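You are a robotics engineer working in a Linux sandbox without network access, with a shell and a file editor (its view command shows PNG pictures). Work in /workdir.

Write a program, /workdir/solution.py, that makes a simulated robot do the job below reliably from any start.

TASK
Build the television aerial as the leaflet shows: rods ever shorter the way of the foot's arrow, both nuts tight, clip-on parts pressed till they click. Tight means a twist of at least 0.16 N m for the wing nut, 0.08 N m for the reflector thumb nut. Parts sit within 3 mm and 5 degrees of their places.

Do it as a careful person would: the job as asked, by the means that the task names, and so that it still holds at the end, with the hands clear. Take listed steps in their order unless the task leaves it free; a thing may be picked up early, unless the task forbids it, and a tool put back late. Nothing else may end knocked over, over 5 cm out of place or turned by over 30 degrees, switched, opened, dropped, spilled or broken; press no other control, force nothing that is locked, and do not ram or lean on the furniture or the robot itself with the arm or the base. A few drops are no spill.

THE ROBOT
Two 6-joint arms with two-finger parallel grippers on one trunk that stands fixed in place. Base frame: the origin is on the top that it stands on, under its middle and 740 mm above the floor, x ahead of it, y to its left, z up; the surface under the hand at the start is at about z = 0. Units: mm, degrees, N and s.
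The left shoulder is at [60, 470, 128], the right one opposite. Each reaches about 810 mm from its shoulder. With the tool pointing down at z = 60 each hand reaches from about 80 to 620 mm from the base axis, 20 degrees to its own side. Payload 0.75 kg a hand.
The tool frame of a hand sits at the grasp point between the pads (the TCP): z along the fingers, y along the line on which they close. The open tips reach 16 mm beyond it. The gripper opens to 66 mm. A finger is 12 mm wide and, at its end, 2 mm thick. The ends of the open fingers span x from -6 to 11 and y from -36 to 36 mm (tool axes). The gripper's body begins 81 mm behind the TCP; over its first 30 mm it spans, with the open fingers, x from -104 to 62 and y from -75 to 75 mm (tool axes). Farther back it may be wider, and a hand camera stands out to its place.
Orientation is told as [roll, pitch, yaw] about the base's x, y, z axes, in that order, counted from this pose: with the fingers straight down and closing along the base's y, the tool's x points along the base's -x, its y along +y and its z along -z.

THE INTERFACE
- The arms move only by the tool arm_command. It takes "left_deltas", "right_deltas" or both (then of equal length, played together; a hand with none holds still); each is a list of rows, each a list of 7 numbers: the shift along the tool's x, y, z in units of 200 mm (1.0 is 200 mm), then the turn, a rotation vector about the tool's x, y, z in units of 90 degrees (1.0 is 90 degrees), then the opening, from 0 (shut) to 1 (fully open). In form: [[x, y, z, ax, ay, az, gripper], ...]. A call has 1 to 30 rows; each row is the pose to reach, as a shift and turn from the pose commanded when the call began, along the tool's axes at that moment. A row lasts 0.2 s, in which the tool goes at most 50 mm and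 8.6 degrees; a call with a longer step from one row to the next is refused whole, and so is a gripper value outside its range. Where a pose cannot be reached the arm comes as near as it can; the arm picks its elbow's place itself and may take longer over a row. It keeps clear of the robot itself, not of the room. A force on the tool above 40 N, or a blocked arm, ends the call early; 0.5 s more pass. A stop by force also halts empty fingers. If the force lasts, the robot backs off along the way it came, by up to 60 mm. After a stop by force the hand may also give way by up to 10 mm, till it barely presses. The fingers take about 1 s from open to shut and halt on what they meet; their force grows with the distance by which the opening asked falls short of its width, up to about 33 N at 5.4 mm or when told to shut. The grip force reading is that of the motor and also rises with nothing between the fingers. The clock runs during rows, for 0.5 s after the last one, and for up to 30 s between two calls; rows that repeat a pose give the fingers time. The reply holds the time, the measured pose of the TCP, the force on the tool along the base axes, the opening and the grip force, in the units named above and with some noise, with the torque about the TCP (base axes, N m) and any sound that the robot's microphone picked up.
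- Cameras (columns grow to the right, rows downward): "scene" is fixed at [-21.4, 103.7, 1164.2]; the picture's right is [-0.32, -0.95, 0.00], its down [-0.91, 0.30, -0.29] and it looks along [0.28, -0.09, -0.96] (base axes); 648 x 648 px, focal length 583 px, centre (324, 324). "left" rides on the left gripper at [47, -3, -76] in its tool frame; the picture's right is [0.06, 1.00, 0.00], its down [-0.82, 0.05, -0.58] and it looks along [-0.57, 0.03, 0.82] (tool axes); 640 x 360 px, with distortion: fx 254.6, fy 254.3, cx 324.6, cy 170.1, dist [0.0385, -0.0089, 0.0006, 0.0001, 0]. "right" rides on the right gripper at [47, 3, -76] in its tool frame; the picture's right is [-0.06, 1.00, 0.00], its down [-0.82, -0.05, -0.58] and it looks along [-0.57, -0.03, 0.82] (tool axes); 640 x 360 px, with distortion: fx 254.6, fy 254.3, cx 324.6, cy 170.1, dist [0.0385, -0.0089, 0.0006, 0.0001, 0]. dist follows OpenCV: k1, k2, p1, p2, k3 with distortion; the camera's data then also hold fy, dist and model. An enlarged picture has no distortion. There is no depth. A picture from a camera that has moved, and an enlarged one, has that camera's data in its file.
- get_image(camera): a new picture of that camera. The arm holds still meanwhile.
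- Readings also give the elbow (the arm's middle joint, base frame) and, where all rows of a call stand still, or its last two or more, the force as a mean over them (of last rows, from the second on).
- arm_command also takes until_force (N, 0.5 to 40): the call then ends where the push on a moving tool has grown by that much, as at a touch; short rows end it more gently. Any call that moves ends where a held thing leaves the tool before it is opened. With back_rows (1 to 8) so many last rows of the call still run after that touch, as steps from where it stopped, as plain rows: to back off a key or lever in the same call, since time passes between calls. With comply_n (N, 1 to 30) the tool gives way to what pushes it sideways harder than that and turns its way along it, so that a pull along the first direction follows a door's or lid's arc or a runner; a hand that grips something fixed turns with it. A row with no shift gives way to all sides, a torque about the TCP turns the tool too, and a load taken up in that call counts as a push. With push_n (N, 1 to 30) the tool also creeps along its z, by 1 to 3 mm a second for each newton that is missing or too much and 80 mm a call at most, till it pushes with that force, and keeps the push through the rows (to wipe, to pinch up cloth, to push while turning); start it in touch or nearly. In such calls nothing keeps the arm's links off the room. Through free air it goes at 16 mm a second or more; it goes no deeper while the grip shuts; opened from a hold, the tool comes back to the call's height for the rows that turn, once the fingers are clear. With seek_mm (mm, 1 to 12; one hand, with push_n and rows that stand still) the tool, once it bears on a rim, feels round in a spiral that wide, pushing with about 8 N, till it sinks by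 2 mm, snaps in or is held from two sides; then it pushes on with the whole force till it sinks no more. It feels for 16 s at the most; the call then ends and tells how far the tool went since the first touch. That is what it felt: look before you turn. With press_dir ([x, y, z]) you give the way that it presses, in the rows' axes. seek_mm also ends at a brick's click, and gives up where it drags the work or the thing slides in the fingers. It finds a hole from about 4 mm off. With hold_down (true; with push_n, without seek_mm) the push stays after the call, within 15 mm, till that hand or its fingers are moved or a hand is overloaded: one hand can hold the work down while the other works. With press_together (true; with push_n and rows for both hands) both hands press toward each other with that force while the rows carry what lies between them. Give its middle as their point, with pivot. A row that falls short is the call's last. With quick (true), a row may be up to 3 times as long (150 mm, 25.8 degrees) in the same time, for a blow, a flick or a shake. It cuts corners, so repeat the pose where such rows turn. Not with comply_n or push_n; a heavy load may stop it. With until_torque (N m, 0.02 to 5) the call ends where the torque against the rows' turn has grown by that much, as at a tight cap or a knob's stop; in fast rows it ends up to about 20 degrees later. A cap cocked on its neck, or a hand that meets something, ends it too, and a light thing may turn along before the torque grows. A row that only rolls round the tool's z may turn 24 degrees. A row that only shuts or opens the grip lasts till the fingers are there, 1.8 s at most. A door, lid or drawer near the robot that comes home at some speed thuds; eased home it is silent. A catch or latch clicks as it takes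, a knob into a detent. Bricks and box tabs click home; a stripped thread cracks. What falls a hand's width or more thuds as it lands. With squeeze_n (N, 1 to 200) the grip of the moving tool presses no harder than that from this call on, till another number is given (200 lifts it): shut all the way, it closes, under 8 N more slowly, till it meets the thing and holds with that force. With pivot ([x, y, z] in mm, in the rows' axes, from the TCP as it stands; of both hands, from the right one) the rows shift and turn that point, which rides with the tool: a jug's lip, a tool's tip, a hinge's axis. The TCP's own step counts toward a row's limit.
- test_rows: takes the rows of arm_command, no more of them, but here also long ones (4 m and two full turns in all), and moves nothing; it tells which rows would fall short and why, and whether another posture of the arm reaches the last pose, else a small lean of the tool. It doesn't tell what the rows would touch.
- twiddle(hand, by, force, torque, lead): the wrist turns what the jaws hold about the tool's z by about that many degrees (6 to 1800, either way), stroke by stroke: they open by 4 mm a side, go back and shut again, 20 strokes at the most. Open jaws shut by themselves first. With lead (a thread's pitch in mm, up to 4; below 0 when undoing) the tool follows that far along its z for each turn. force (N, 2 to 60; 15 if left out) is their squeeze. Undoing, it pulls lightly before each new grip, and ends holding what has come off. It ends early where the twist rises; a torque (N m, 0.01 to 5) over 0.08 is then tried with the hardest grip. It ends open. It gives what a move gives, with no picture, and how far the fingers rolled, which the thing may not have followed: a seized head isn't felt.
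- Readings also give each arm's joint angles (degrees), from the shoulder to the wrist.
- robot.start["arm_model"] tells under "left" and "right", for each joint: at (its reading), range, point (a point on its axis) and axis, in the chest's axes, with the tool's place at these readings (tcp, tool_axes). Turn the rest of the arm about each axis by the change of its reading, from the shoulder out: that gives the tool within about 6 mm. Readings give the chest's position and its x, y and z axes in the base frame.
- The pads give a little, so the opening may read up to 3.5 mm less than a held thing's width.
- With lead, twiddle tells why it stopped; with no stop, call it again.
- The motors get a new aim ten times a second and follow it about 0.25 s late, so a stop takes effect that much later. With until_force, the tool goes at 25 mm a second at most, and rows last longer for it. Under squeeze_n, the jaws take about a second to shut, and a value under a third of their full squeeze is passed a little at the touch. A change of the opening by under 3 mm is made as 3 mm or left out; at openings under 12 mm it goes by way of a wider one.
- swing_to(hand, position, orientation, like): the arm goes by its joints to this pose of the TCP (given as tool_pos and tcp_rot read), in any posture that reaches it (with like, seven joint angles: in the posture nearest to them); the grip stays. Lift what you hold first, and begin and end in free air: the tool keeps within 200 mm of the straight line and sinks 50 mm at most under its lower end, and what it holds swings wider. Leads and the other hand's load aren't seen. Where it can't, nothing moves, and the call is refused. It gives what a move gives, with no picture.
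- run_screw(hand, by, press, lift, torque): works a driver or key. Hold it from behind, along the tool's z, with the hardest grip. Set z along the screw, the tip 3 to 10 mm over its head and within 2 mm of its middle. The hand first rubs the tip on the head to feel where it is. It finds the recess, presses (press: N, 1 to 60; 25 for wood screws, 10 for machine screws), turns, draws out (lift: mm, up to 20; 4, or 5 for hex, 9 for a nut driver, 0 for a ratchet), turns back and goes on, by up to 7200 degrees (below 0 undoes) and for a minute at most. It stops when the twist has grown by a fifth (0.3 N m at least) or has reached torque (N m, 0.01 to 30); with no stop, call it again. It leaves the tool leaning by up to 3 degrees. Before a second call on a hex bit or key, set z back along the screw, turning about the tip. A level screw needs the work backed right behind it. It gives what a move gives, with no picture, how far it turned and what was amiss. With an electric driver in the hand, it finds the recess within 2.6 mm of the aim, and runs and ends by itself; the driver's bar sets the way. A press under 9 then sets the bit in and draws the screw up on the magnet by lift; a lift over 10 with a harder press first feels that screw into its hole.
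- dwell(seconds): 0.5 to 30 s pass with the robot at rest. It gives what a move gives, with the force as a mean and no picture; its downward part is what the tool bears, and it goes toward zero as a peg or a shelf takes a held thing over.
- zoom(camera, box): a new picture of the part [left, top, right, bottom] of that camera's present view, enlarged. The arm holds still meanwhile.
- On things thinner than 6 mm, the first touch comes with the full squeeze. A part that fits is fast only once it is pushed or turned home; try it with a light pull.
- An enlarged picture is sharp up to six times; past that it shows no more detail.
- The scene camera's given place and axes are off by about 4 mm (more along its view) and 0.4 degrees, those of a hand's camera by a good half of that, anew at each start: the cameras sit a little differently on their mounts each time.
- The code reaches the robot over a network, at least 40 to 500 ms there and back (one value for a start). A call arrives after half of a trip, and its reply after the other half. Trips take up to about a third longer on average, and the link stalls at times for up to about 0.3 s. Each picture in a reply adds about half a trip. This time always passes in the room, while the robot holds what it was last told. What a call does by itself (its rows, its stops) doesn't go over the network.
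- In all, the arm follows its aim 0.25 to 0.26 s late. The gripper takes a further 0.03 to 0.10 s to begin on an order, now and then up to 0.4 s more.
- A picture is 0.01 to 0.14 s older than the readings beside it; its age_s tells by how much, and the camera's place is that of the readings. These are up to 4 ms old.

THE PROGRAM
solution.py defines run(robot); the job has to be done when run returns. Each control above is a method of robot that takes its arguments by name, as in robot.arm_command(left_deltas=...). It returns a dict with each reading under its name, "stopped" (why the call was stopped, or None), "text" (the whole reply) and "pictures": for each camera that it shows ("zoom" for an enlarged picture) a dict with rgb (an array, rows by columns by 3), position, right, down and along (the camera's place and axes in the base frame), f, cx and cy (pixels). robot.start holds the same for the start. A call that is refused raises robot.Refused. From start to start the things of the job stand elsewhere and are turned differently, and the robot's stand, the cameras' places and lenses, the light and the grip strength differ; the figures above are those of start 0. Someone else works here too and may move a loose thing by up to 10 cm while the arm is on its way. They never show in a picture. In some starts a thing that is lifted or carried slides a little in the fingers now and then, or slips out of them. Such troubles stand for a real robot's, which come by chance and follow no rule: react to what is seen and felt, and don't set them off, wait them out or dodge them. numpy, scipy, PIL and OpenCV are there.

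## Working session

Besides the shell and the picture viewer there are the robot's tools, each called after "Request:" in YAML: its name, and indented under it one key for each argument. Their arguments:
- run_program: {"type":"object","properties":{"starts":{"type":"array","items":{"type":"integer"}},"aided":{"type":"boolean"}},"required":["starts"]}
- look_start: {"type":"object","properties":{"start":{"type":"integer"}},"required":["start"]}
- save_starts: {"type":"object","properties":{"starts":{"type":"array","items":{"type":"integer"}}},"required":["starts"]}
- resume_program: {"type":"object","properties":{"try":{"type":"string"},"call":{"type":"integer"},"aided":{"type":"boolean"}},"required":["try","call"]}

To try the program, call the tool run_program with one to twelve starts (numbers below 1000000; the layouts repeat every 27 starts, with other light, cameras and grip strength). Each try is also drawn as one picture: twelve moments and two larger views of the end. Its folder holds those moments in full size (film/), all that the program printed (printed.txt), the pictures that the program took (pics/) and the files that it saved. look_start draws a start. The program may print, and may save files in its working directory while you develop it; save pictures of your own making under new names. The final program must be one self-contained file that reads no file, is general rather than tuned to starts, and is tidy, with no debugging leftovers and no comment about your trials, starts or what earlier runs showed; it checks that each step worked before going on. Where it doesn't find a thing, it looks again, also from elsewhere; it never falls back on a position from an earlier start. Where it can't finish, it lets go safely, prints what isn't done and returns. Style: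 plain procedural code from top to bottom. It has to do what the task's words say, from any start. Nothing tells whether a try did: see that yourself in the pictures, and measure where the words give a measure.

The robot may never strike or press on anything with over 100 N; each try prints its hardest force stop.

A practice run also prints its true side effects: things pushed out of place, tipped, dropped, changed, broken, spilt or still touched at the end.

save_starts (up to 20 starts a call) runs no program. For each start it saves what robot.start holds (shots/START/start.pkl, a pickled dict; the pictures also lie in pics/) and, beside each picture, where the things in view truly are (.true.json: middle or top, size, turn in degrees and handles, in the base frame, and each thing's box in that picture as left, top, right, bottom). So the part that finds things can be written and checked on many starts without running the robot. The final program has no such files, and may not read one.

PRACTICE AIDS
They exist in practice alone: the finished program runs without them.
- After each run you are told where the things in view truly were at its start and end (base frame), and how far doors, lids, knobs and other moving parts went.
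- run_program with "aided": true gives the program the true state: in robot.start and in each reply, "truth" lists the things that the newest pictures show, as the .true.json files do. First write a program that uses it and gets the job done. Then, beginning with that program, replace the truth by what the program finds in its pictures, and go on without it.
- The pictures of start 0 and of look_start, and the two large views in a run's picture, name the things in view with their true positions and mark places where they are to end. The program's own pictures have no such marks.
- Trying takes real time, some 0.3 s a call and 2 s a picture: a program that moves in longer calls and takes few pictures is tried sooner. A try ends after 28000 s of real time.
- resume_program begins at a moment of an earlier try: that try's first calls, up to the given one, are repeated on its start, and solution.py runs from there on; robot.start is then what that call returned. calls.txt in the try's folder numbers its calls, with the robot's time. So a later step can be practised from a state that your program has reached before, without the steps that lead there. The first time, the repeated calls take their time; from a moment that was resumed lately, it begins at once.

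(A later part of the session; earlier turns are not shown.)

```bash
cd /workdir && cat src/50_arm.py src/60_look.py
```

```text
# ---------------------------------------------------------------- moving the arms
# Poses are true ones in the room; joint angles are as the motors read them.

RIG = {"heard": ""}
FULL_WIDTH = 66.0
PAD = np.array([3.0, 0.0, 16.0])   # the middle of the fingers' ends, in the tool's frame
REST = np.array([-8.0, -42.0, 122.0, 0.0, 95.0, 0.0])
STIFFNESS = np.array([43.0, 265.0, 227.0, 10.0, 37.0, 10.4])  # N m per radian
MODEL_SPREAD = np.array([3.0] * 6 + [0.5] * 3 + [12, 12, 2, 0.2, 0.2, 0.4] + [2, 2, 2, 0.3, 0.3, 0.3])


class Trouble(Exception):
    """A step has not worked."""


def small_pose(six):
    return pose(six[:3], cv2.Rodrigues(np.radians(six[3:]))[0])


def joint_errors(model, q):
    """What the joints truly stand at beyond their readings: a fixed part, and a droop under the arm's weight."""
    upper, fore = np.sin(np.radians(q[..., 1] + 11)), np.sin(np.radians(q[..., 1] + q[..., 2]))
    tool, none = np.sin(np.radians(q[..., 1] + q[..., 2] + q[..., 4])), np.zeros_like(upper)
    droop = [none, model[6] * (0.6 * upper + 0.4 * fore), model[7] * fore, none, model[8] * tool, none]
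    return model[:6] + np.stack(droop, -1)


def modelled_pose(hand, q, model):
    return small_pose(model[9:15]) @ links(hand, q + joint_errors(model, q))[-1] @ small_pose(model[15:])


def pose_for(hand, q):
    return ARM[hand]["trim"] @ modelled_pose(hand, q, ARM[hand]["model"])


def joints_for(hand, T):
    model = ARM[hand]["model"]
    q = posture(hand, inv(ARM[hand]["trim"] @ small_pose(model[9:15])) @ T @ inv(small_pose(model[15:])))
    return q - joint_errors(model, q - joint_errors(model, q))


def update_pose(hand):
    arm = ARM[hand]
    arm["T"] = pose_for(hand, arm["q"])
    if arm["held"]:
        WORLD[arm["held"]]["T"] = arm["T"] @ arm["grip"]


def take_readings(reply):
    RIG["heard"] += str(reply.get("heard", ""))
    for hand, arm in ARM.items():
        arm["q"] = posture(hand, tool_pose(reply[hand + "_tool_pos"], reply[hand + "_tcp_rot"]))
        arm["width"] = reply[hand + "_grip_width"]
        arm["force"] = np.array(reply.get(hand + "_mean force", reply[hand + "_wrist_force"]))
        arm["torque"] = np.array(reply[hand + "_ft_torque"])
        update_pose(hand)
    return reply


def connect(robot):
    RIG["robot"] = robot
    for hand, arm in ARM.items():
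        arm.update(model=np.zeros(len(MODEL_SPREAD)), trim=np.eye(4), held=None, hold=None, among=None, opening=FULL_WIDTH, known=False,
                   bias=np.zeros(6), samples=[])
    take_readings(robot.start)
    for hand, arm in ARM.items():
        lose_command(hand)
        arm["mount"] = inv(arm["T"]) @ camera_pose(robot.start["pictures"][hand])
    RIG["arms at start"] = arm_bodies("left") + arm_bodies("right") + fixtures()


def command_for(hand, q, way=0):
    """The command at which the joints come to rest at q, after turning this way (-1, 0 or 1 each) against friction."""
    reach = np.sin(np.radians(q[1] + 11))
    sag, sticking = np.array([0, 0.58 + 0.9 * reach, 0.37, 0, 0.05, 0]), np.array([0.17, 0.46 + 0.58 * reach, 0.37, 0.16, 0.16, 0.17])
    return q - sag - ARM[hand]["bias"] + sticking * way


def lose_command(hand):
    """After a stop or a feeling move, the arm's command is only known to be near where the arm stands."""
    arm = ARM[hand]
    arm.update(goal=arm["q"], sent=command_for(hand, arm["q"]), known=False)


def row_for(start, T, opening):
    step = inv(start) @ T
    return [*(step[:3, 3] / 200), *(rotvec(step) / (np.pi / 2)), opening / FULL_WIDTH]


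def play(hand, commands, **options):
    """Sends joint commands as rows of tool poses, with rows in between where a step is too long."""
    arm = ARM[hand]
    while len(commands):
        start, rows = links(hand, arm["sent"])[-1], []
        q, T = arm["sent"], start
        while len(commands) and len(rows) < 30 and gap(start, T)[1] < 150:
            mm, degrees = gap(T, links(hand, commands[0])[-1])
            only_roll = np.allclose(q[:5], commands[0][:5])
            parts = int(max(mm / 40, degrees / (22 if only_roll or options.get("quick") else 7.5))) + 1
            q = q + (commands[0] - q) / parts
            commands = commands[1:] if parts == 1 else commands
            T = links(hand, q)[-1]
            rows.append(row_for(start, T, arm["opening"]))
        reply = take_readings(RIG["robot"].arm_command(**{hand + "_deltas": rows}, **options))
        arm["sent"] = q
        if reply["stopped"]:
            lose_command(hand)
            raise Trouble(f"the {hand} arm was stopped: {reply['stopped']}")


def leading(hand, postures):
    """Commands that take the joints through the postures, each a little ahead by what friction holds back."""
    turned, way, commands = ARM[hand]["q"], np.zeros(6), []
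    for q in postures:
        moved = np.abs(q - turned) > (0.06, 0.15, 0.15, 0.1, 0.12, 0.1)
        way, turned = np.where(moved, np.sign(q - turned), way), np.where(moved, q, turned)
        commands.append(command_for(hand, q, way))
    return commands


def follow(hand, postures, free=True):
    """Goes through the postures and eases off at the end, so that the joints do not creep on."""
    arm, commands = ARM[hand], leading(hand, postures)
    arm["goal"] = postures[-1]
    play(hand, commands + commands[-1:] * 2 + [command_for(hand, postures[-1])])
    miss = arm["q"] - postures[-1]
    if free and arm["known"]:
        arm["bias"] = arm["bias"] + 0.1 * np.clip(miss, -0.4, 0.4)
    elif free:
        arm["sent"] = arm["sent"] + 0.6 * np.clip(miss, -1.5, 1.5)


def line_postures(hand, start, end, pace):
    mm, degrees = gap(start, end)
    count = int(max(mm, 4 * degrees) / pace) + 1
    return list(joints_for(hand, np.array([between(start, end, (i + 1) / count) for i in range(count)])))


def move(hand, T, pace=8.0, free=True):
    """Goes to T in a straight line, at pace mm a row; free tells that nothing is touched there."""
    postures = line_postures(hand, pose_for(hand, ARM[hand]["goal"]), T, pace)
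    if joint_room(np.array(postures)).min() < -4:
        raise Trouble(f"the {hand} arm does not reach that far")
    follow(hand, postures, free)


def settle(hand, T, within, free=True):
    """Goes to T, and again while the fingertips miss it by more than so many mm along the tool's axes."""
    for tries in range(6):
        miss = apply(inv(T) @ ARM[hand]["T"], PAD) - PAD
        if tries == 5 or np.all(np.abs(miss) < within) and gap(T, ARM[hand]["T"])[1] < 2.5:
            return miss
        move(hand, T, 3.0, free)


def set_fingers(hand, width, **options):
    arm = ARM[hand]
    arm["opening"] = float(np.clip(width, 0, FULL_WIDTH))
    play(hand, [arm["sent"]] * 2, **options)


def regain_command(hand):
    """Tells the arm anew which pose to hold, in free air."""
    arm = ARM[hand]
    q = command_for(hand, arm["q"])
    T = links(hand, q)[-1]
    try:
        reply = take_readings(RIG["robot"].swing_to(hand=hand, position=T[:3, 3].tolist(), like=np.insert(q, 2, 0).tolist(),
                                                    orientation=tool_angles(T).tolist()))
    except RIG["robot"].Refused:
        return
    arm.update(goal=arm["q"], sent=q, known=not reply["stopped"])


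def guard_allows(hand, T, back):
    """Near the robot's own body, asks whether the arm would go to T, coming along its fingers from so far back."""
    if clearance(finger_bodies(T, 30) + [body_at(T, PALM)], robot_stands(), 90) >= 90:
        return True
    ends = [command_for(hand, joints_for(hand, T @ pose(-mm * EZ))) for mm in (back, -8)]
    postures = np.vstack([np.linspace(ARM[hand]["sent"], raised(hand, ends[0], 110, -50), 11), ends])
    poses = links(hand, postures)[-1]
    rows = np.array([row_for(poses[0], T, 30) for T in poses[1:]])
    for before, row in zip(rows, rows[1:]):
        row[3:6] = min(row[3:6], row[3:6] - 4 * unit(row[3:6]), key=lambda turn: np.linalg.norm(turn - before[3:6]))
    try:
        short = RIG["robot"].test_rows(**{hand + "_deltas": rows.tolist()}).get(hand + " hand would fall short", "")
    except RIG["robot"].Refused:
        return False
    return "other arm" in short or not any(row in short.split("(")[0] for row in ("11", "12"))


def joint_line(hand, a, b, spacing):
    """Postures from a to b, so close that no part of the hand or its load goes further than spacing."""
    arm = ARM[hand]
    lever = max(110, WORLD[arm["held"]]["shape"]["radius"]) if arm["held"] else 110
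    poses = links(hand, np.linspace(a, b, 5))[-1]
    length = sum(mm + lever * np.radians(degrees) for mm, degrees in map(gap, poses, poses[1:]))
    return np.linspace(a, b, int(length / spacing) + 2)[1:]


def arm_at(hand, q):
    """The fingers, the palm and the two links of the arm in this posture, and then what it holds."""
    arm, T = ARM[hand], pose_for(hand, q)
    load = [body_at(T @ arm["grip"], SHAPES[arm["held"]])] if arm["held"] else []
    return finger_bodies(T, arm["width"]) + [body_at(T, PALM)] + link_bodies(hand, q) + load


def others_arm(hand):
    return arm_at(OTHER[hand], ARM[OTHER[hand]]["q"])


def route_is_free(hand, route, margin):
    """Whether the arm and its load keep the margin all the way; near both ends less will do."""
    arm = ARM[hand]
    obstacles, other = standing() + fixtures(), others_arm(hand)
    qs = np.vstack([joint_line(hand, a, b, 14) for a, b in zip(route, route[1:])])
    poses = pose_for(hand, qs)
    for i in np.argsort(np.arange(len(qs)) * 0.618 % 1):
        T, from_end = poses[i], 14 * min(i + 1, len(qs) - 1 - i)
        room = min(margin, 1 + 0.25 * from_end)
        mine = arm_at(hand, qs[i])
        load = mine[5:]
        if (not hand_fits(hand, T, arm["width"], obstacles, room, room) or clearance(mine, other, 2 * room) < 2 * room
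                or load and (lowest(load[0]) < room or clearance(load, obstacles + mine[3:5], room) < room)):
            return False
    return True


def raised(hand, q, rise, inward):
    """The posture with the wrist higher and nearer to the shoulder, and the tool as level as it was."""
    T = links(hand, q)[-1]
    toward = unit((SHOULDER[hand] - T[:3, 3]) * [1, 1, 0])
    return np.clip(posture(hand, shifted(T, rise * EZ + inward * toward)), JOINT_RANGE[:, 0] + 1, JOINT_RANGE[:, 1] - 1)


def find_route(hand, start, end, apart=18):
    if clearance(arm_at(hand, end), others_arm(hand), apart) < apart:
        return None
    detours = [(0, 0), (50, 0), (100, 30), (160, 70), (60, 100), (220, 140), (140, 200), (120, -70)]
    ends = [[[raised(hand, q, *detour)] if any(detour) else [] for detour in detours] for q in (start, end)]
    routes = [[start] + a + b + [end] for a, b in itertools.product(*ends)]
    routes += [[start] + a + [np.r_[a[0][:5], end[5]]] + b + [end] for a, b in zip(ends[0][1:], ends[1][1:])]
    routes += [[start] + a + [np.r_[b[0][:5], start[5]]] + b + [end] for a, b in zip(ends[0][1:], ends[1][1:])]
    routes.sort(key=lambda route: np.abs(np.diff(route, axis=0))[:, :3].sum())
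    for margin in (22, 10, 4):
        for route in routes:
            if route_is_free(hand, route, margin):
                return route
    return None


def try_travel(hand, T, ask_for_way=True):
    """Takes the hand through free air to T; the other arm makes way if it has to. Tells whether there is a way."""
    arm, other = ARM[hand], OTHER[hand]
    if not arm["known"]:
        regain_command(hand)
    end = joints_for(hand, T)
    if np.abs(end - arm["goal"]).max() < 0.5:
        return True
    if np.linalg.norm(T[:3, 3] - arm["T"][:3, 3]) > 100:
        arm["trim"] = np.eye(4)
        update_pose(hand)
        end = joints_for(hand, T)
    may_ask = ask_for_way and not ARM[other]["held"] and not ARM[other]["among"] and not resting(other)
    route = find_route(hand, arm["goal"], end, 50 if may_ask else 18)
    if route is None and may_ask:
        route = try_travel(other, rest_pose(other), False) and find_route(hand, arm["goal"], end)
    if not route:
        return False
    postures = []
    for a, b in zip(route, route[1:]):
        shares = np.linspace(0, 1, len(joint_line(hand, a, b, 24 if arm["held"] else 32)) + 3)[1:]
        postures += [a + (b - a) * (0.5 - 0.5 * np.cos(np.pi * t)) for t in shares]
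    follow(hand, postures)
    if np.abs(arm["q"] - end).max() > 4:
        lose_command(hand)
        raise Trouble(f"the {hand} arm has not arrived")
    return True


def travel(hand, T):
    if not try_travel(hand, T):
        raise Trouble(f"the {hand} arm has no free way")


def rest_pose(hand):
    return modelled_pose(hand, REST, ARM[hand]["model"])


def resting(hand):
    return np.abs(ARM[hand]["goal"] - REST).max() < 3


def rest(hand):
    if not resting(hand):
        travel(hand, rest_pose(hand))


# ---------------------------------------------------------------- taking pictures

SCENE = {}   # the fixed camera
BENCH = np.array([(x, y, z) for x in (10, 620) for y in (-700, 600) for z in (0, 60)], float)


def zoom(camera, box):
    return RIG["robot"].zoom(camera=camera, box=[round(float(edge), 1) for edge in box])["pictures"]["zoom"]


def scene_view(points=BENCH, scale=3):
    """The fixed camera's view of all the points, pieced together from enlarged pictures."""
    whole, side = SCENE["picture"], 648 // scale
    centre = np.array([whole["cx"], whole["cy"]])
    pixels = project({"f": whole["f"], "centre": centre}, apply(inv(SCENE["T"]), points))
    low, high = np.clip(pixels.min(0), 0, 640).astype(int), np.clip(pixels.max(0) + 1, 8, 648).astype(int)
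    hull, size = cv2.convexHull(pixels.astype(np.float32)), np.maximum(high - low, 8) * scale
    image = np.zeros((size[1], size[0], 3), np.uint8)
    for corner in itertools.product(*(np.minimum(range(a, max(b, a + 1), side), 648 - side) for a, b in zip(low, high))):
        square = np.float32(corner + side * np.array([(0, 0), (1, 0), (1, 1), (0, 1)]))
        if cv2.intersectConvexConvex(hull, square)[0] > 0:
            tile = zoom("scene", [*corner, *square[2]])
            gain = whole["f"] * scale / tile["f"]
            shift = (centre - low) * scale - 0.5 - gain * (np.array([tile["cx"], tile["cy"]]) - 0.5)
            cv2.warpAffine(tile["rgb"], np.c_[gain * np.eye(2), np.round(shift, 2)], tuple(size.tolist()), image,
                           cv2.INTER_NEAREST, cv2.BORDER_TRANSPARENT)
    cx, cy = (centre - low) * scale
    view = make_view({"rgb": image, "f": whole["f"] * scale, "cx": cx, "cy": cy}, SCENE)
    view["blind"] = arm_bodies("left") + arm_bodies("right") + robot_stands()
    return view


def hand_camera(hand):
    arm = ARM[hand]
    return {"T": arm["T"] @ arm["mount"], "hand": hand, "q": arm["q"]}


def hand_view(camera, aim=None, size=None):
    """A hand camera's view of so many mm round the aim, or all that it sees."""
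    box = [0, 0, 640, 360]
    if aim is not None:
        local = apply(inv(camera["T"]), aim)
        flat = local[:2] / max(local[2], 1)
        pixel = np.array([324.6, 170.1]) + 254.5 * flat * (1 + 0.035 * min(flat @ flat, 2))
        half = np.clip(0.5 * size * 254.5 / max(local[2], 1), 30, 180) * np.array([16 / 9, 1])
        pixel = np.clip(pixel, half, np.array([640, 360]) - half)
        box = [*(pixel - half), *(pixel + half)]
    return dict(make_view(zoom(camera["hand"], box), camera), blind=blind_spots(camera))


def blind_spots(camera):
    """What of the robot may hide things from a hand's camera; its own fingers go with the camera."""
    arm = ARM[camera["hand"]]
    fingers = finger_bodies(inv(arm["mount"]), arm["width"], FINGERS_SEEN)
    other = arm_bodies(OTHER[camera["hand"]])
    return ([dict(body, rides=True, halo=1.0) for body in fingers]
            + [dict(body, halo=2.0) for body in other] + robot_stands())


def viewpoints(hand, aim, distances, elevations, points=()):
    """The reachable tool poses from which the hand's camera sees the aim, and as many of the points as can be."""
    arm, poses = ARM[hand], []
    rays = [inv(arm["mount"] @ pose(R=rot(EX, pitch))) for pitch in ((8, 21) if len(points) else (8,))]
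    for distance, elevation, azimuth, ray in itertools.product(distances, elevations, range(0, 360, 20), rays):
        back = rot(EZ, azimuth) @ rot(EY, -elevation) @ EX
        T = frame(aim + distance * back, rot(EZ, azimuth) @ EY, -back)
        poses.append(T @ joint_turn(2, np.arange(0, 360, 30)) @ ray)
    poses = np.concatenate(poses)
    qs = joints_for(hand, poses)
    poses, qs = poses[joint_room(qs) > 3], qs[joint_room(qs) > 3]
    cost = np.abs(qs - arm["q"]) @ [1, 1, 1, 0.5, 0.5, 0.2] + 8 * np.maximum(15 - joint_room(qs), 0) + 1.5 * np.abs(qs[:, 3])
    if len(points):
        screens = [body for body in standing() + fixtures() if np.linalg.norm(middle(body) - aim) < 120 + body["shape"]["radius"]]
        cost += [700 * (1 - seen_share(hand, T, FULL_WIDTH, points, screens)) for T in poses]
    return poses[np.argsort(cost)]


def seen_share(hand, T, width, points, screens):
    """Which share of the points the hand's camera would see with the tool at T."""
    camera = T @ ARM[hand]["mount"]
    local = apply(inv(camera), points)
    inside = np.all(np.abs(local[:, :2]) < local[:, 2:] * [1.05, 0.6], 1)
    return np.mean(inside & in_sight(camera[:3, 3], points, finger_bodies(T, width - 3, FINGERS_SEEN) + screens))


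def in_sight(eye, points, bodies):
    free = np.ones(len(points), bool)
    for body in bodies:
        free &= ~hidden(points, eye, body, -0.3)
    return free


def go_and_look(hand, aim, distances=(270,), elevations=(70, 55), points=()):
    """Takes the hand to where its camera sees the aim from above. Tells whether there is such a place."""
    if ARM[hand]["opening"] < FULL_WIDTH and not ARM[hand]["held"]:
        set_fingers(hand, FULL_WIDTH)
    obstacles = standing() + fixtures()
    for T in viewpoints(hand, aim, distances, elevations, points)[:80]:
        if (T[2, 3] > 135 and hand_fits(hand, T, FULL_WIDTH, obstacles, 30)
                and in_sight((T @ ARM[hand]["mount"])[:3, 3], np.array([aim + 30 * EZ]), fixtures()).all()
                and guard_allows(hand, T, 0) and try_travel(hand, T)):
            return True
    return False
```

```bash
cd /workdir && cat src/70_find.py src/75_survey.py
```

```text
# ---------------------------------------------------------------- finding things whose place is not known
# A colour is a range of log(red / green), log(blue / green) and log brightness, in the light that makes the mat MAT.

MAT = np.array([-0.33, -0.14, 0.0], np.float32)
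COLOURS = {"metal": ((-0.15, 0.05), (-0.12, 0.05), (-0.25, 2)), "grey": ((-0.08, 0.02), (-0.04, 0.04), (-0.15, 0.9)),
           "white": ((-0.08, 0.05), (-0.1, 0.03), (0.2, 2)), "black": ((-0.12, 0.05), (-0.06, 0.06), (-3, -0.35)),
           "dark": ((-0.1, 0.05), (-0.05, 0.08), (-3, -0.1)), "red": ((0.6, 2), (-0.25, 0.05), (-0.8, 0.4)),
           "orange": ((0.35, 0.8), (-1.1, -0.45), (-0.5, 0.5)), "yellow": ((0, 0.2), (-2, -0.8), (-0.35, 0.7)),
           "green": ((-1.1, -0.5), (-0.8, -0.35), (-0.7, 0.3)), "blue": ((-0.7, -0.25), (0.38, 0.9), (-0.7, 0.3)),
           "brass": ((-0.05, 0.3), (-1.1, -0.58), (-0.8, 0.3)), "board": ((-0.5, -0.3), (-0.55, -0.32), (-0.8, -0.2)),
           "mat": ((-0.4, -0.26), (-0.18, -0.1), (-0.35, 0.3)), "wood": ((0.05, 0.25), (-0.42, -0.22), (-0.5, 0.4)),
           "mixed": ((-0.5, 0.7), (-1, 0.1), (-2, 0.3))}
LABELS = {colour: i + 1 for i, colour in enumerate(COLOURS)}
LIGHT = {}   # camera -> how it shows the mat

UPRIGHT, UPTURNED, ON_SIDE, ON_END = np.eye(3), rot(EX, 180), rot(EX, 90), rot(EY, 90)
# For each part, in the order of the search: the colour and the point to look for, and the ways in which it may lie,
# each with the turn about the vertical after which it looks the same again.
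LOOKS = {"foot": ("black", (0, 0, 30), [(rot(EZ, yaw), 90) for yaw in (0, 90, 180, 270)]),
         "dipole": ("black", (0, 0, 12), [(UPRIGHT, 180), (UPTURNED, 180)]),
         "reflector": ("black", (-15, 0, 0), [(UPRIGHT, 360), (ON_END.T, 360), (rot(EY, 115), 360)]),
         "lid": ("grey", (0, 0, 0), [(UPRIGHT, 180), (UPTURNED, 180)]),
         "boom": ("metal", (0, 0, -7.5), [(UPRIGHT, 180)]),
         "mast": ("metal", (0, 0, 50), [(ON_SIDE, 360), (UPRIGHT, 180)]),
         **{colour: (colour, (0, 0, 2), [(UPRIGHT, 180), (ON_END, 360), (rot(EY, 120), 360), (UPTURNED, 180)]) for colour in RODS},
         "balun": ("board", (0, 0, 2), [(UPRIGHT, 180), (rot(EX, 120), 360), (rot(EY, 116), 360)]),
         "clamp": ("metal", (0, 0, 0), [(UPRIGHT, 180), (UPTURNED, 180), (ON_SIDE, 360), (ON_END, 360)]),
         "wing nut": ("metal", (0, 0, 7), [(ON_SIDE, 360), (UPRIGHT, 180), (UPTURNED, 180)]),
         "thumb nut": ("brass", (0, 0, 8), [(UPRIGHT, 1), (UPTURNED, 1), (ON_SIDE, 360)]),
         "cap": ("red", (0, 0, 8), [(UPRIGHT, 1), (UPTURNED, 1), (ON_SIDE, 360)])}
PLATES = ("mat", "dark", "wood")   # colours of faces on which things may lie


def tints(image):
    red, green, blue = np.moveaxis(np.log(image + 12), -1, 0)
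    return np.stack([red - green, blue - green, np.log(image.mean(-1) + 12)], -1)


def likeness(tint, colour):
    low, high = np.array(COLOURS[colour], np.float32).T
    beyond = np.maximum(np.maximum(low - tint, tint - high), 0) / np.array([0.07, 0.07, 0.18], np.float32)
    return 1 / (1 + np.sum(beyond * beyond, -1)) ** 1.5


def paint(view, bodies, skip=()):
    """A picture of the bodies in which each pixel holds the label of its colour."""
    canvas, back = np.zeros(view["size"][::-1], np.uint8), inv(view["camera"]["T"])
    for body in bodies:
        for solid in sorted(body["shape"]["solids"], key=lambda s: -s["size"]):
            corners = apply(back @ body["T"], solid["corners"])
            if corners[:, 2].max() > 20 and solid["colour"] not in skip:
                corners[:, 2] = np.maximum(corners[:, 2], 5)
                hull = cv2.convexHull(np.int32(16 * np.clip(project(view, corners), -2e4, 2e4)))
                cv2.fillConvexPoly(canvas, hull, LABELS[solid["colour"]], shift=4)
    return canvas


def light_of(view):
    """How the view shows the mat; where too little of it is in sight, as that camera last did."""
    name, tint = view["camera"].get("hand", "scene"), tints(view["image"][::5, ::5])
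    if "board" in WORLD:
        mat = paint(view, [*WORLD.values(), *blind(view)])[::5, ::5] == LABELS["mat"]
        if mat.sum() > 400:
            LIGHT[name] = np.median(tint[mat], 0)
    green = tint[..., 0] + tint[..., 1]
    return LIGHT.get(name, np.median(tint[green <= np.percentile(green, 20)], 0))


def free_pixels(level, known):
    return level["clear"] & (cv2.dilate(paint(level, known, PLATES), np.ones((3, 3))) == 0)


def level_view(view, low, high, scale, known=()):
    """The view as from the same eye looking straight down, of the bench from low to high at scale pixels a mm."""
    eye, down = view["camera"]["T"][:3, 3], UPTURNED
    out = {"camera": {"T": pose(eye, down)}, "f": scale * (eye[2] - 12), "faint": view["faint"], "scale": scale,
           "centre": scale * np.array([eye[0] - low[0], high[1] - eye[1]]),
           "size": np.int32(scale * np.subtract(high, low)[:2])}
    lenses = [np.array([[v["f"], 0, v["centre"][0]], [0, v["f"], v["centre"][1]], [0, 0, 1]]) for v in (view, out)]
    warp, size = lenses[1] @ down.T @ view["camera"]["T"][:3, :3] @ np.linalg.inv(lenses[0]), out["size"].tolist()
    if "light" not in view:
        view["light"] = light_of(view)
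        view["clear"] = cv2.erode(np.uint8((paint(view, blind(view)) == 0) & view["image"].any(2)), np.ones((9, 9)))
    out["image"] = cv2.warpPerspective(view["image"], warp, size, borderMode=cv2.BORDER_REPLICATE)
    out["clear"] = cv2.warpPerspective(view["clear"], warp, size) > 0
    out["free"] = free_pixels(out, known)
    out["tint"] = tints(out["image"]) - view["light"] + MAT
    coarse = cv2.resize(np.uint8(np.clip(128 + 80 * out["tint"], 0, 255)), None, fx=0.33 / scale, fy=0.33 / scale)
    ground = (np.float32(cv2.resize(cv2.medianBlur(coarse, 27), size)) - 128) / 80
    out["odd"] = np.minimum(np.linalg.norm((out["tint"] - ground) * np.float32([5, 5, 3]), axis=2), 1)
    return out


def support_height(points):
    """The height of the bench, a board or the foot's plate under each of the points."""
    height = np.zeros(len(points))
    for name in ("board", "tray", "foot"):
        if name in WORLD:
            plate = WORLD[name]["shape"]["solids"][0]["corners"].max(0)
            inside = np.all(np.abs(apply(inv(WORLD[name]["T"]), points)[:, :2]) < plate[:2], 1)
            height[inside] = WORLD[name]["T"][2, 3] + plate[2]
    return height


def laid_down(T, shape, eye):
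    """The pose moved along the line of sight till the shape rests on what is under it."""
    points = apply(T, shape["probes"])
    ray = eye - apply(T, shape["centre"])
    ground = support_height(points)
    rise = np.max(ground - points[:, 2]) if np.mean(ground > ground.min()) > 0.25 else ground.min() - points[:, 2].min()
    return shifted(T, ray / ray[2] * rise)


def slide(level, shape, T, reach, near=None):
    """Slides the shape over the level view by up to reach mm; gives the best score and pose.

    With near (a pixel), only what lies round that counts."""
    body, reach = body_at(T, shape), int(reach * level["scale"])
    if ("maps", id(shape)) not in level:
        wanted = {solid["colour"] for solid in shape["solids"]}
        colours = [np.where(level["free"], likeness(level["tint"], c), np.float32(0.25)) if c in wanted else None for c in COLOURS]
        level["maps", id(shape)] = np.where(level["free"], edge_maps(level, 1), np.float32(0.25)), colours
    edges, colours = level["maps", id(shape)]
    _, pixels, normals, _ = outline(level, body, most=150 if near is None else 500, border=-reach)
    labels = paint(dict(level, f=level["f"] / 2, centre=level["centre"] / 2, size=level["size"] // 2), [body])
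    inside = cv2.findNonZero(labels)
    inside = np.zeros((0, 2), int) if inside is None else inside.reshape(-1, 2)
    if near is not None:
        keep = np.flatnonzero(np.linalg.norm(pixels - near, axis=1) < 36 * level["scale"])
        pixels, normals = pixels[keep[::1 + len(keep) // 70]], normals[keep[::1 + len(keep) // 70]]
        inside = inside[np.linalg.norm(2 * inside - near, axis=1) < 36 * level["scale"]]
    if len(pixels) < 8 or not len(inside):
        return 0, T
    found = labels[inside[:, 1], inside[:, 0]]
    groups = [inside[found == label] for label in np.unique(found)]
    inside = np.vstack([g[np.linspace(0, len(g) - 1, 6 + 30 * len(g) // len(inside)).astype(int)] for g in groups])
    scores = (0.6 * slide_scores(edges, directions(normals), pixels, reach, level["size"])
              + 0.4 * slide_scores(colours, labels[inside[:, 1], inside[:, 0]] - 1, 2 * inside, reach, level["size"]))
    v, u = np.unravel_index(np.argmax(scores), scores.shape)
    mm = (level["camera"]["T"][2, 3] - middle(body)[2]) / level["f"]
    return scores[v, u], shifted(T, mm * np.array([u - reach, reach - v, 0]))


def best_slide(level, shape, poses, reach, near=None):
    return max((slide(level, shape, T, reach, near) for T in poses), key=lambda result: result[0])


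def turns_about(T, point, angles):
    return [pose(point, rot(EZ, angle)) @ pose(-point) @ T for angle in angles]


def whole_boom(level, T):
    """From a pose that lies somewhere along the boom, the one that has both ends right."""
    for _ in range(2):
        T = best_slide(level, SHAPES["boom"], [T @ pose(EX * x) for x in range(-200, 201, 20)], 11)[1]
        score, T = best_slide(level, SHAPES["boom"], turns_about(T, T[:3, 3], np.arange(-3, 4) * 0.4), 4)
    return score, T


def guesses(view, name, spot, known, reach=10):
    """The likeliest poses, with scores, of the part whose marked point shows near this spot of the bench."""
    _, anchor, rests = LOOKS[name]
    shape, eye = SHAPES[name], view["camera"]["T"][:3, 3]
    large, half = shape["radius"] > 40, (2 if name == "boom" else 1.2) * shape["radius"] + reach + 35
    level = level_view(view, spot - half, spot + half, 1.0 if large else 1.5, known)
    near, found = project(level, apply(inv(level["camera"]["T"]), spot)) if large else None, []
    for rest, period in rests:
        starts = turns_about(pose(spot - rest @ anchor, rest), spot, range(0, period, 15))
        tries = [slide(level, shape, laid_down(T, shape, eye), reach, near) for T in starts]
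        scores = np.array([score for score, _ in tries])
        peaks = np.flatnonzero((scores >= np.roll(scores, 1)) & (scores >= np.roll(scores, -1)) & (scores > 0.36))
        for score, T in (tries[i] for i in peaks[np.argsort(-scores[peaks])][:2]):
            for step in (4, 1.3) if large else (5,):
                score, T = best_slide(level, shape, turns_about(T, apply(T, anchor), np.arange(-2, 3) * step), 5)
            found.append((score, T))
    if name == "boom" and found:
        return [whole_boom(level, max(found, key=lambda f: f[0])[1])]
    if name == "mast":
        found = [best_slide(level, shape, [T @ pose(EZ * z) for z in (-30, -15, 0, 15, 30)], 8) if T[2, 2] < 0.5 else (score, T)
                 for score, T in found + [(0, T @ pose(EZ * 100, UPTURNED)) for _, T in found]]
    return found


def seeds(level, name, count):
    """The spots of the bench that stand out most in the colour and size of the part, and by how much."""
    colour, scale = LOOKS[name][0], level["scale"]
    size = np.linalg.norm(np.ptp(np.vstack([s["corners"] for s in SHAPES[name]["solids"] if s["colour"] == colour]), axis=0))
    like = cv2.GaussianBlur(likeness(level["tint"], colour) * level["odd"] * level["free"], (0, 0), 2 * scale)
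    _, patches, boxes, centres = cv2.connectedComponentsWithStats(np.uint8(like > 0.25))
    fitting = np.exp(-0.4 * np.abs(np.log(np.hypot(boxes[:, 2], boxes[:, 3]) / (scale * size)))) * (np.arange(len(boxes)) > 0)
    strength = cv2.GaussianBlur(like, (0, 0), 4.5 * scale) * np.float32(fitting)[patches]
    rows, columns = np.nonzero(patches)
    strength[rows, columns] *= 1 - 0.3 * np.tanh(np.hypot(*((columns, rows) - centres[patches[rows, columns]].T)) / (scale * size))
    strength[paint(level, [WORLD[n] for n in ("tray", "foot") if n in WORLD and n != name]) > 0] *= 0.4
    out = []
    while len(out) < count and strength.max() > 0.05:
        v, u = np.unravel_index(np.argmax(strength), strength.shape)
        out.append((strength[v, u], level["camera"]["T"][:3, 3] * [1, 1, 0] + [*((u, v) - level["centre"]) * [1, -1] / scale, 12]))
        strength[patches == patches[v, u]] *= 0.6
        cv2.circle(strength, (int(u), int(v)), int(22 * scale), 0, -1)
    return out


def rest_tie(body):
    """A loose part lies on what is under it, about as flat as it does now; at a board's edge that is less sure."""
    up, points = np.abs(body["T"][2, :3]), apply(body["T"], body["shape"]["probes"])
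    edge = np.ptp(support_height(points + 4 * np.sign(points - middle(body)))) > 1
    return tie(None, body, 6 - (2 if edge else 5) * up ** 8, 12 if edge else 4 + 6 * up)


def best_views(views, body, known):
    """The views, one a camera and three at most, that show the body best."""
    if len(views) == 1:
        return views
    worth, chosen = [], {}
    for view in views:
        local = apply(inv(view["camera"]["T"]), middle(body))
        off = np.abs(project(view, local) - view["size"] / 2) - view["size"] / 2
        near = local[2] > 20 and off.max() * local[2] < body["shape"]["radius"] * view["f"]
        points = apply(body["T"], body["shape"]["probes"][::1 + len(body["shape"]["probes"]) // 40])
        pixels = project(view, apply(inv(view["camera"]["T"]), points))
        inside = points[np.all((pixels > 0) & (pixels < view["size"]), 1) & near]
        shown = in_sight(view["camera"]["T"][:3, 3], inside, [*known, *blind(view)]).sum() if len(inside) else 0
        worth.append(shown / len(points) * min(view["f"] / np.linalg.norm(local), 3))
    for i in np.argsort(worth)[::-1]:
        if worth[i] > 0.5 * max(worth):
            chosen.setdefault(id(views[i]["camera"]), views[i])
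    return list(chosen.values())[:3]


def best_twin(views, body, known):
    """The boom either way round, on any face and slid along itself: the pose whose ends, pegs and stud the views bear out."""
    shape, slides, options = body["shape"], np.arange(-30, 30.1, 0.5), []
    for yaw, roll in itertools.product((0, 180), (0, 90, 180, 270)):
        T, evidence = body["T"] @ pose(-7.5 * EZ, rot(EZ, yaw) @ rot(EX, roll)) @ pose(7.5 * EZ), np.zeros(len(slides))
        for view in views:
            index, _, normals, _ = outline(view, body_at(T, shape), known, 4000, border=-40)
            across = np.abs(shape["along"][index, 0]) < 0.7
            pixels = project(view, apply(inv(view["camera"]["T"]) @ T, shape["points"][index[across]] + slides[:, None, None] * EX))
            sides = [np.clip(np.round(pixels + s * normals[across]), 0, view["size"] - 1).astype(int) for s in (-1.5, 1.5)]
            a, b = (view["image"][side[..., 1], side[..., 0]] for side in sides)
            contrast = np.linalg.norm(a - b, axis=2) / (1.5 * (a + b).mean(2) + 90)
            strength = contrast ** 2 / (contrast ** 2 + (2 * view["faint"]) ** 2)
            evidence += (strength * np.all((pixels > 2) & (pixels < view["size"] - 3), 2)).sum(1)
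        options.append((evidence.max() - np.median(evidence), T @ pose(slides[np.argmax(evidence)] * EX)))
    return max(options, key=lambda option: option[0])[1]


def colour_score(view, name, body, known):
    """How well the colours in and round the body's outline agree with it, and which share of it is in sight."""
    low = middle(body) - 1.3 * body["shape"]["radius"] - 35
    level = level_view(view, low, 2 * middle(body) - low, 1.0 if body["shape"]["radius"] > 40 else 1.5, known)
    labels, own = paint(level, [body]), LOOKS[name][0]
    likes = {colour: likeness(level["tint"][where], colour) for colour, label in LABELS.items()
             if (where := (labels == label) & level["free"]).any()}
    if own not in likes:
        return 0.0, 0.0
    ring = (cv2.dilate(labels, np.ones((11, 11))) > 0) & (cv2.dilate(labels, np.ones((5, 5))) == 0) & level["free"]
    spill = np.sum(likeness(level["tint"][ring], own) * level["odd"][ring]) / (1 + ring.sum())
    return (likes[own].mean() + np.concatenate([*likes.values()]).mean()) / 2 - spill, level["free"][labels > 0].mean()


def judge(views, name, T, known):
    """The part fitted to the views from this pose on, with how well its edges and colours agree with them."""
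    body, eye = body_at(T, SHAPES[name], edges=0.0, colour=0.0, shown=0.0, seen=0), views[0]["camera"]["T"][:3, 3]
    body["T"] = laid_down(T, body["shape"], eye)
    views = best_views(views, body, known)
    if not views:
        return body
    fit(views, [body], [body], [rest_tie(body)], known, search=5 * (len(views) > 1), rounds=(9, 6))
    if name == "boom":
        body["T"] = best_twin(views, body, known)
    _, matches = fit(views, [body], [body], [rest_tie(body)], known, rounds=(4, 3), most=1500)
    if len(views) == 1:
        body["T"] = laid_down(body["T"], body["shape"], eye)
    if body["seen"] > 25:
        colours, shares = np.array([colour_score(view, name, body, known) for view in views]).T
        body.update(edges=np.concatenate([m["weight"] for m in matches]).mean(), shown=shares.max(),
                    colour=np.average(colours, weights=shares + 1e-6))
    return body


def recognise(views, name, spots, known, reach=10, also=()):
    """The best fit of the part near any of the spots, each of which goes with a view; or None."""
    found = sorted((g for view, spot in spots for g in guesses(view, name, spot, known, reach)), key=lambda g: -g[0])
    poses = [*also] + [T for score, T in found[:6] if score > max(0.4, found[0][0] - 0.15)]
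    bodies = [judge(views, name, T, known) for T in poses]
    for body in bodies:
        rivals = max(b["seen"] for b in bodies if np.linalg.norm(middle(b) - middle(body)) < 20 + 0.5 * b["shape"]["radius"])
        body["score"] = body["edges"] + 0.5 * body["colour"]
        body["rank"] = body["score"] + 0.2 * body["shown"] - 0.6 * (body["edges"] - 0.3) * (1 - body["seen"] / max(rivals, 1))
    return max(bodies, key=lambda body: body["rank"], default=None)


def find_fixtures(view):
    """Finds the kit's board, the tray of leads and the leaflet, and corrects the fixed camera's pose by the board."""
    level = level_view(view, (-150, -1150), (850, 900), 0.4)
    score, T = best_slide(level, SHAPES["board"], [pose((340, 0, 0), rot(EZ, yaw)) for yaw in range(-100, -79, 2)], 330)
    board = WORLD["board"] = body_at(T, SHAPES["board"])
    fit([view], [board], [board, SCENE], [tie(None, SCENE, 5, 0.5), tie(None, board, (9, 9, 0.01), (0.01, 0.01, 2))],
        rounds=(14, 8, 4), most=600)
    if board["matched"] < 0.4:
        raise Trouble("the kit's board is not in sight")
    del view["light"]
    whole = dict(make_view(SCENE["picture"], SCENE), blind=RIG["arms at start"])
    level = level_view(whole, (-150, -1150), (1250, 900), 0.4)
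    for name, places in (("tray", [(580, 0, 0)]), ("leaflet", [(x, 185, 0) for x in range(-160, 161, 40)])):
        T = best_slide(level, SHAPES[name], [board["T"] @ pose(place) for place in places], 30)[1]
        body = WORLD[name] = body_at(T, SHAPES[name])
        fit([view, whole], [body], [body], [tie(None, body, (20, 20, 0.01), (0.01, 0.01, 3))], search=15)


# ---------------------------------------------------------------- the survey: what lies where, and how the arms truly stand

REJECTED = []   # (name, place) of what looked like a part from afar, but was none


def look_for(views, names):
    """Searches the views for the parts; those found go into the world. A view tells the "area" that it shows."""
    levels = [(view, level_view(view, *view["area"], 1.0 if view["camera"] is SCENE else 0.7)) for view in views if "area" in view]
    for name in names:
        known, spots, chosen = [body for other, body in WORLD.items() if other != name], [], []
        for view, level in levels:
            spots += [(strength, view, spot) for strength, spot in seeds(dict(level, free=free_pixels(level, known)), name, 4)]
        for _, view, spot in sorted(spots, key=lambda s: -s[0]):
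            if (sum(np.linalg.norm(spot - other) < 20 for _, other in chosen) < 2
                    and not any(name == other and np.linalg.norm((spot - place)[:2]) < 25 for other, place in REJECTED)):
                chosen.append((view, spot))
        for batch in (chosen[:2], chosen[2:4], chosen[4:8]):
            body = recognise(views, name, batch, known)
            if body and body["shown"] > 0.45 and body["score"] > max(0.86, WORLD.get(name, {}).get("score", 0)):
                WORLD[name] = body
                if body["score"] > 1.05:
                    break
    if "foot" in names and "foot" in WORLD:
        T = WORLD["foot"]["T"]
        WORLD["foot"]["T"] = pose([*T[:2, 3], 8], frame(T[:3, 3], T[:3, 1], EZ)[:3, :3])


def missing():
    return [name for name in LOOKS if name not in WORLD]


def register(view, degrees):
    """Finds the pose of a hand's camera, which may be off by so many degrees, from the known things."""
    camera, bodies, results = view["camera"], standing(), []
    start = camera["T"]
    for roll in range(-degrees, degrees + 1, 2):
        camera["T"] = start @ pose(R=rot(EZ, roll))
        outlines = [outline(view, body, bodies, 60) for body in bodies]
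        pixels, normals = (np.vstack([o[k] for o in outlines]) for k in (1, 2))
        if len(pixels) < 30:
            continue
        right, down = np.degrees(best_shift(view, pixels, normals, (0.03 + 0.024 * degrees) * view["f"]) / (1.15 * view["f"]))
        camera["T"] = camera["T"] @ pose(R=rot(EY, -right) @ rot(EX, down))
        fit([view], bodies, [camera], [tie(None, camera, 2 + 2 * degrees, 1 + degrees / 2)], rounds=(14, 10, 6, 3), most=80)
        results.append((sum(b["matched"] * b["seen"] for b in bodies) / (30 + sum(b["seen"] for b in bodies)), camera["T"]))
    share, camera["T"] = max(results, key=lambda result: result[0], default=(0, start))
    return share > 0.45


def mount_from(view):
    """Where the camera sits on its hand, going by the fingertips in its view."""
    arm, camera = ARM[view["camera"]["hand"]], view["camera"]
    tool = {"T": camera["T"] @ inv(arm["mount"])}
    tips = finger_bodies(tool["T"], arm["width"], FINGERTIPS)
    ties = [tie(None, tool, 3, 0.3)] + [tie(tool, tip, (0.01, 0.05, 0.01), 0.01) for tip in tips]
    fit([dict(view, blind=())], tips, [tool] + tips, ties, rounds=(22, 12, 6, 3))
    return inv(tool["T"]) @ camera["T"]


def fit_model(hand):
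    """Fits the arm's errors to the camera poses that have been measured."""
    arm = ARM[hand]
    qs = np.array([camera["q"] for camera in arm["samples"]])
    seen = np.array([inv(camera["T"]) for camera in arm["samples"]])
    slack = np.diag([0.7] * 3 + [np.radians(0.12)] * 3) ** 2
    weights = np.array([np.linalg.inv(np.linalg.cholesky(camera["doubt"] + slack)) for camera in arm["samples"]])

    def misfit(scaled):
        errors = seen @ modelled_pose(hand, qs, scaled * MODEL_SPREAD) @ arm["mount"]
        errors = np.hstack([errors[:, :3, 3], Rotation.from_matrix(errors[:, :3, :3]).as_rotvec()])
        return np.r_[np.einsum("nij,nj->ni", weights, errors).ravel(), scaled]

    arm["model"] = least_squares(misfit, arm["model"] / MODEL_SPREAD, loss="soft_l1", f_scale=2.0).x * MODEL_SPREAD
    update_pose(hand)


def adjust_all(views):
    """Fits all cameras and all things to all the views at once, and the arms to the cameras."""
    cameras = list({id(view["camera"]): view["camera"] for view in views if view["camera"] is not SCENE}.values())
    bodies = standing()
    ties = [tie(None, camera, 8, 2) for camera in cameras] + [tie(None, SCENE, 5, 0.5)]
    for name, body in WORLD.items():
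        flat = {"board": (0.01, 0.01), "tray": (3, 1), "leaflet": (5, 1), "foot": (3, 1)}.get(name)
        ties.append(tie(None, body, (flat[0], flat[0], 0.02), (0.02, 0.02, flat[1])) if flat else rest_tie(body))
    information, _ = fit(views, bodies, cameras + [SCENE] + bodies, ties, rounds=(7, 3), most=150)
    doubts = np.linalg.inv(information)
    for i, camera in enumerate(cameras):
        camera["doubt"] = doubts[6 * i:6 * i + 6, 6 * i:6 * i + 6]
    for hand in {camera["hand"] for camera in cameras}:
        fit_model(hand)


def complete(views):
    """Brings all views into agreement, drops what they do not bear out and looks for what is missing."""
    adjust_all(views)
    for name in LOOKS:
        if name in WORLD and WORLD[name]["matched"] < 0.62:
            del WORLD[name]
    if missing():
        look_for(views, missing())
    adjust_all(views)


def learn_from(view):
    """Uses a hand's wide view to know the arm better. Tells whether it was of use."""
    camera = view["camera"]
    arm = ARM[camera["hand"]]
    if not (len(arm["samples"]) > 1 and register(view, 2) or register(view, 4 if len(arm["samples"]) > 2 else 8)):
        return False
    camera["doubt"] = np.diag([1.5] * 3 + [np.radians(0.3)] * 3) ** 2
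    arm["samples"].append(camera)
    fit_model(camera["hand"])
    return True


def scan_aims(hand):
    """Spots spread over the hand's half of the bench, first those with most known things round them."""
    board, s = WORLD["board"]["T"][:3, 3], -SIDE[hand]
    aims = [np.array([x, y, 10.0]) for x, y in ((board[0] + 25, board[1] + 70 * s), (board[0] + 50, board[1] + 300 * s),
                                                (board[0] + 40, board[1] + 430 * s), (190, 300 * s), (200, 60 * s))]
    return sorted(aims, key=lambda aim: -min(3, sum(np.linalg.norm(middle(b) - aim) < 170 for b in standing("board"))))


def survey():
    """Finds the things on the bench and calibrates both arms."""
    picture = RIG["robot"].start["pictures"]["scene"]
    SCENE.update(picture=picture, T=camera_pose(picture))
    for hand in HANDS:
        rest(hand)
    views = [dict(scene_view(), area=(BENCH.min(0), BENCH.max(0)))]
    find_fixtures(views[0])
    look_for(views, missing())
    for hand in HANDS:
        mounts = []
        for aim in scan_aims(hand):
            if go_and_look(hand, aim):
                camera = hand_camera(hand)
                wide, close = hand_view(camera), dict(hand_view(camera, aim, 260), area=(aim - 230, aim + 230))
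                mounts.append(mount_from(close))
                ARM[hand]["mount"] = mounts[np.argmin([sum(gap(a, b)[0] for b in mounts) for a in mounts])]
                wide["blind"] = close["blind"] = blind_spots(camera)
                if learn_from(wide):
                    views += [wide, close]
        rest(hand)
        if len(ARM[hand]["samples"]) < 3:
            raise Trouble(f"the {hand} camera does not see enough of the bench")
    complete(views)
```

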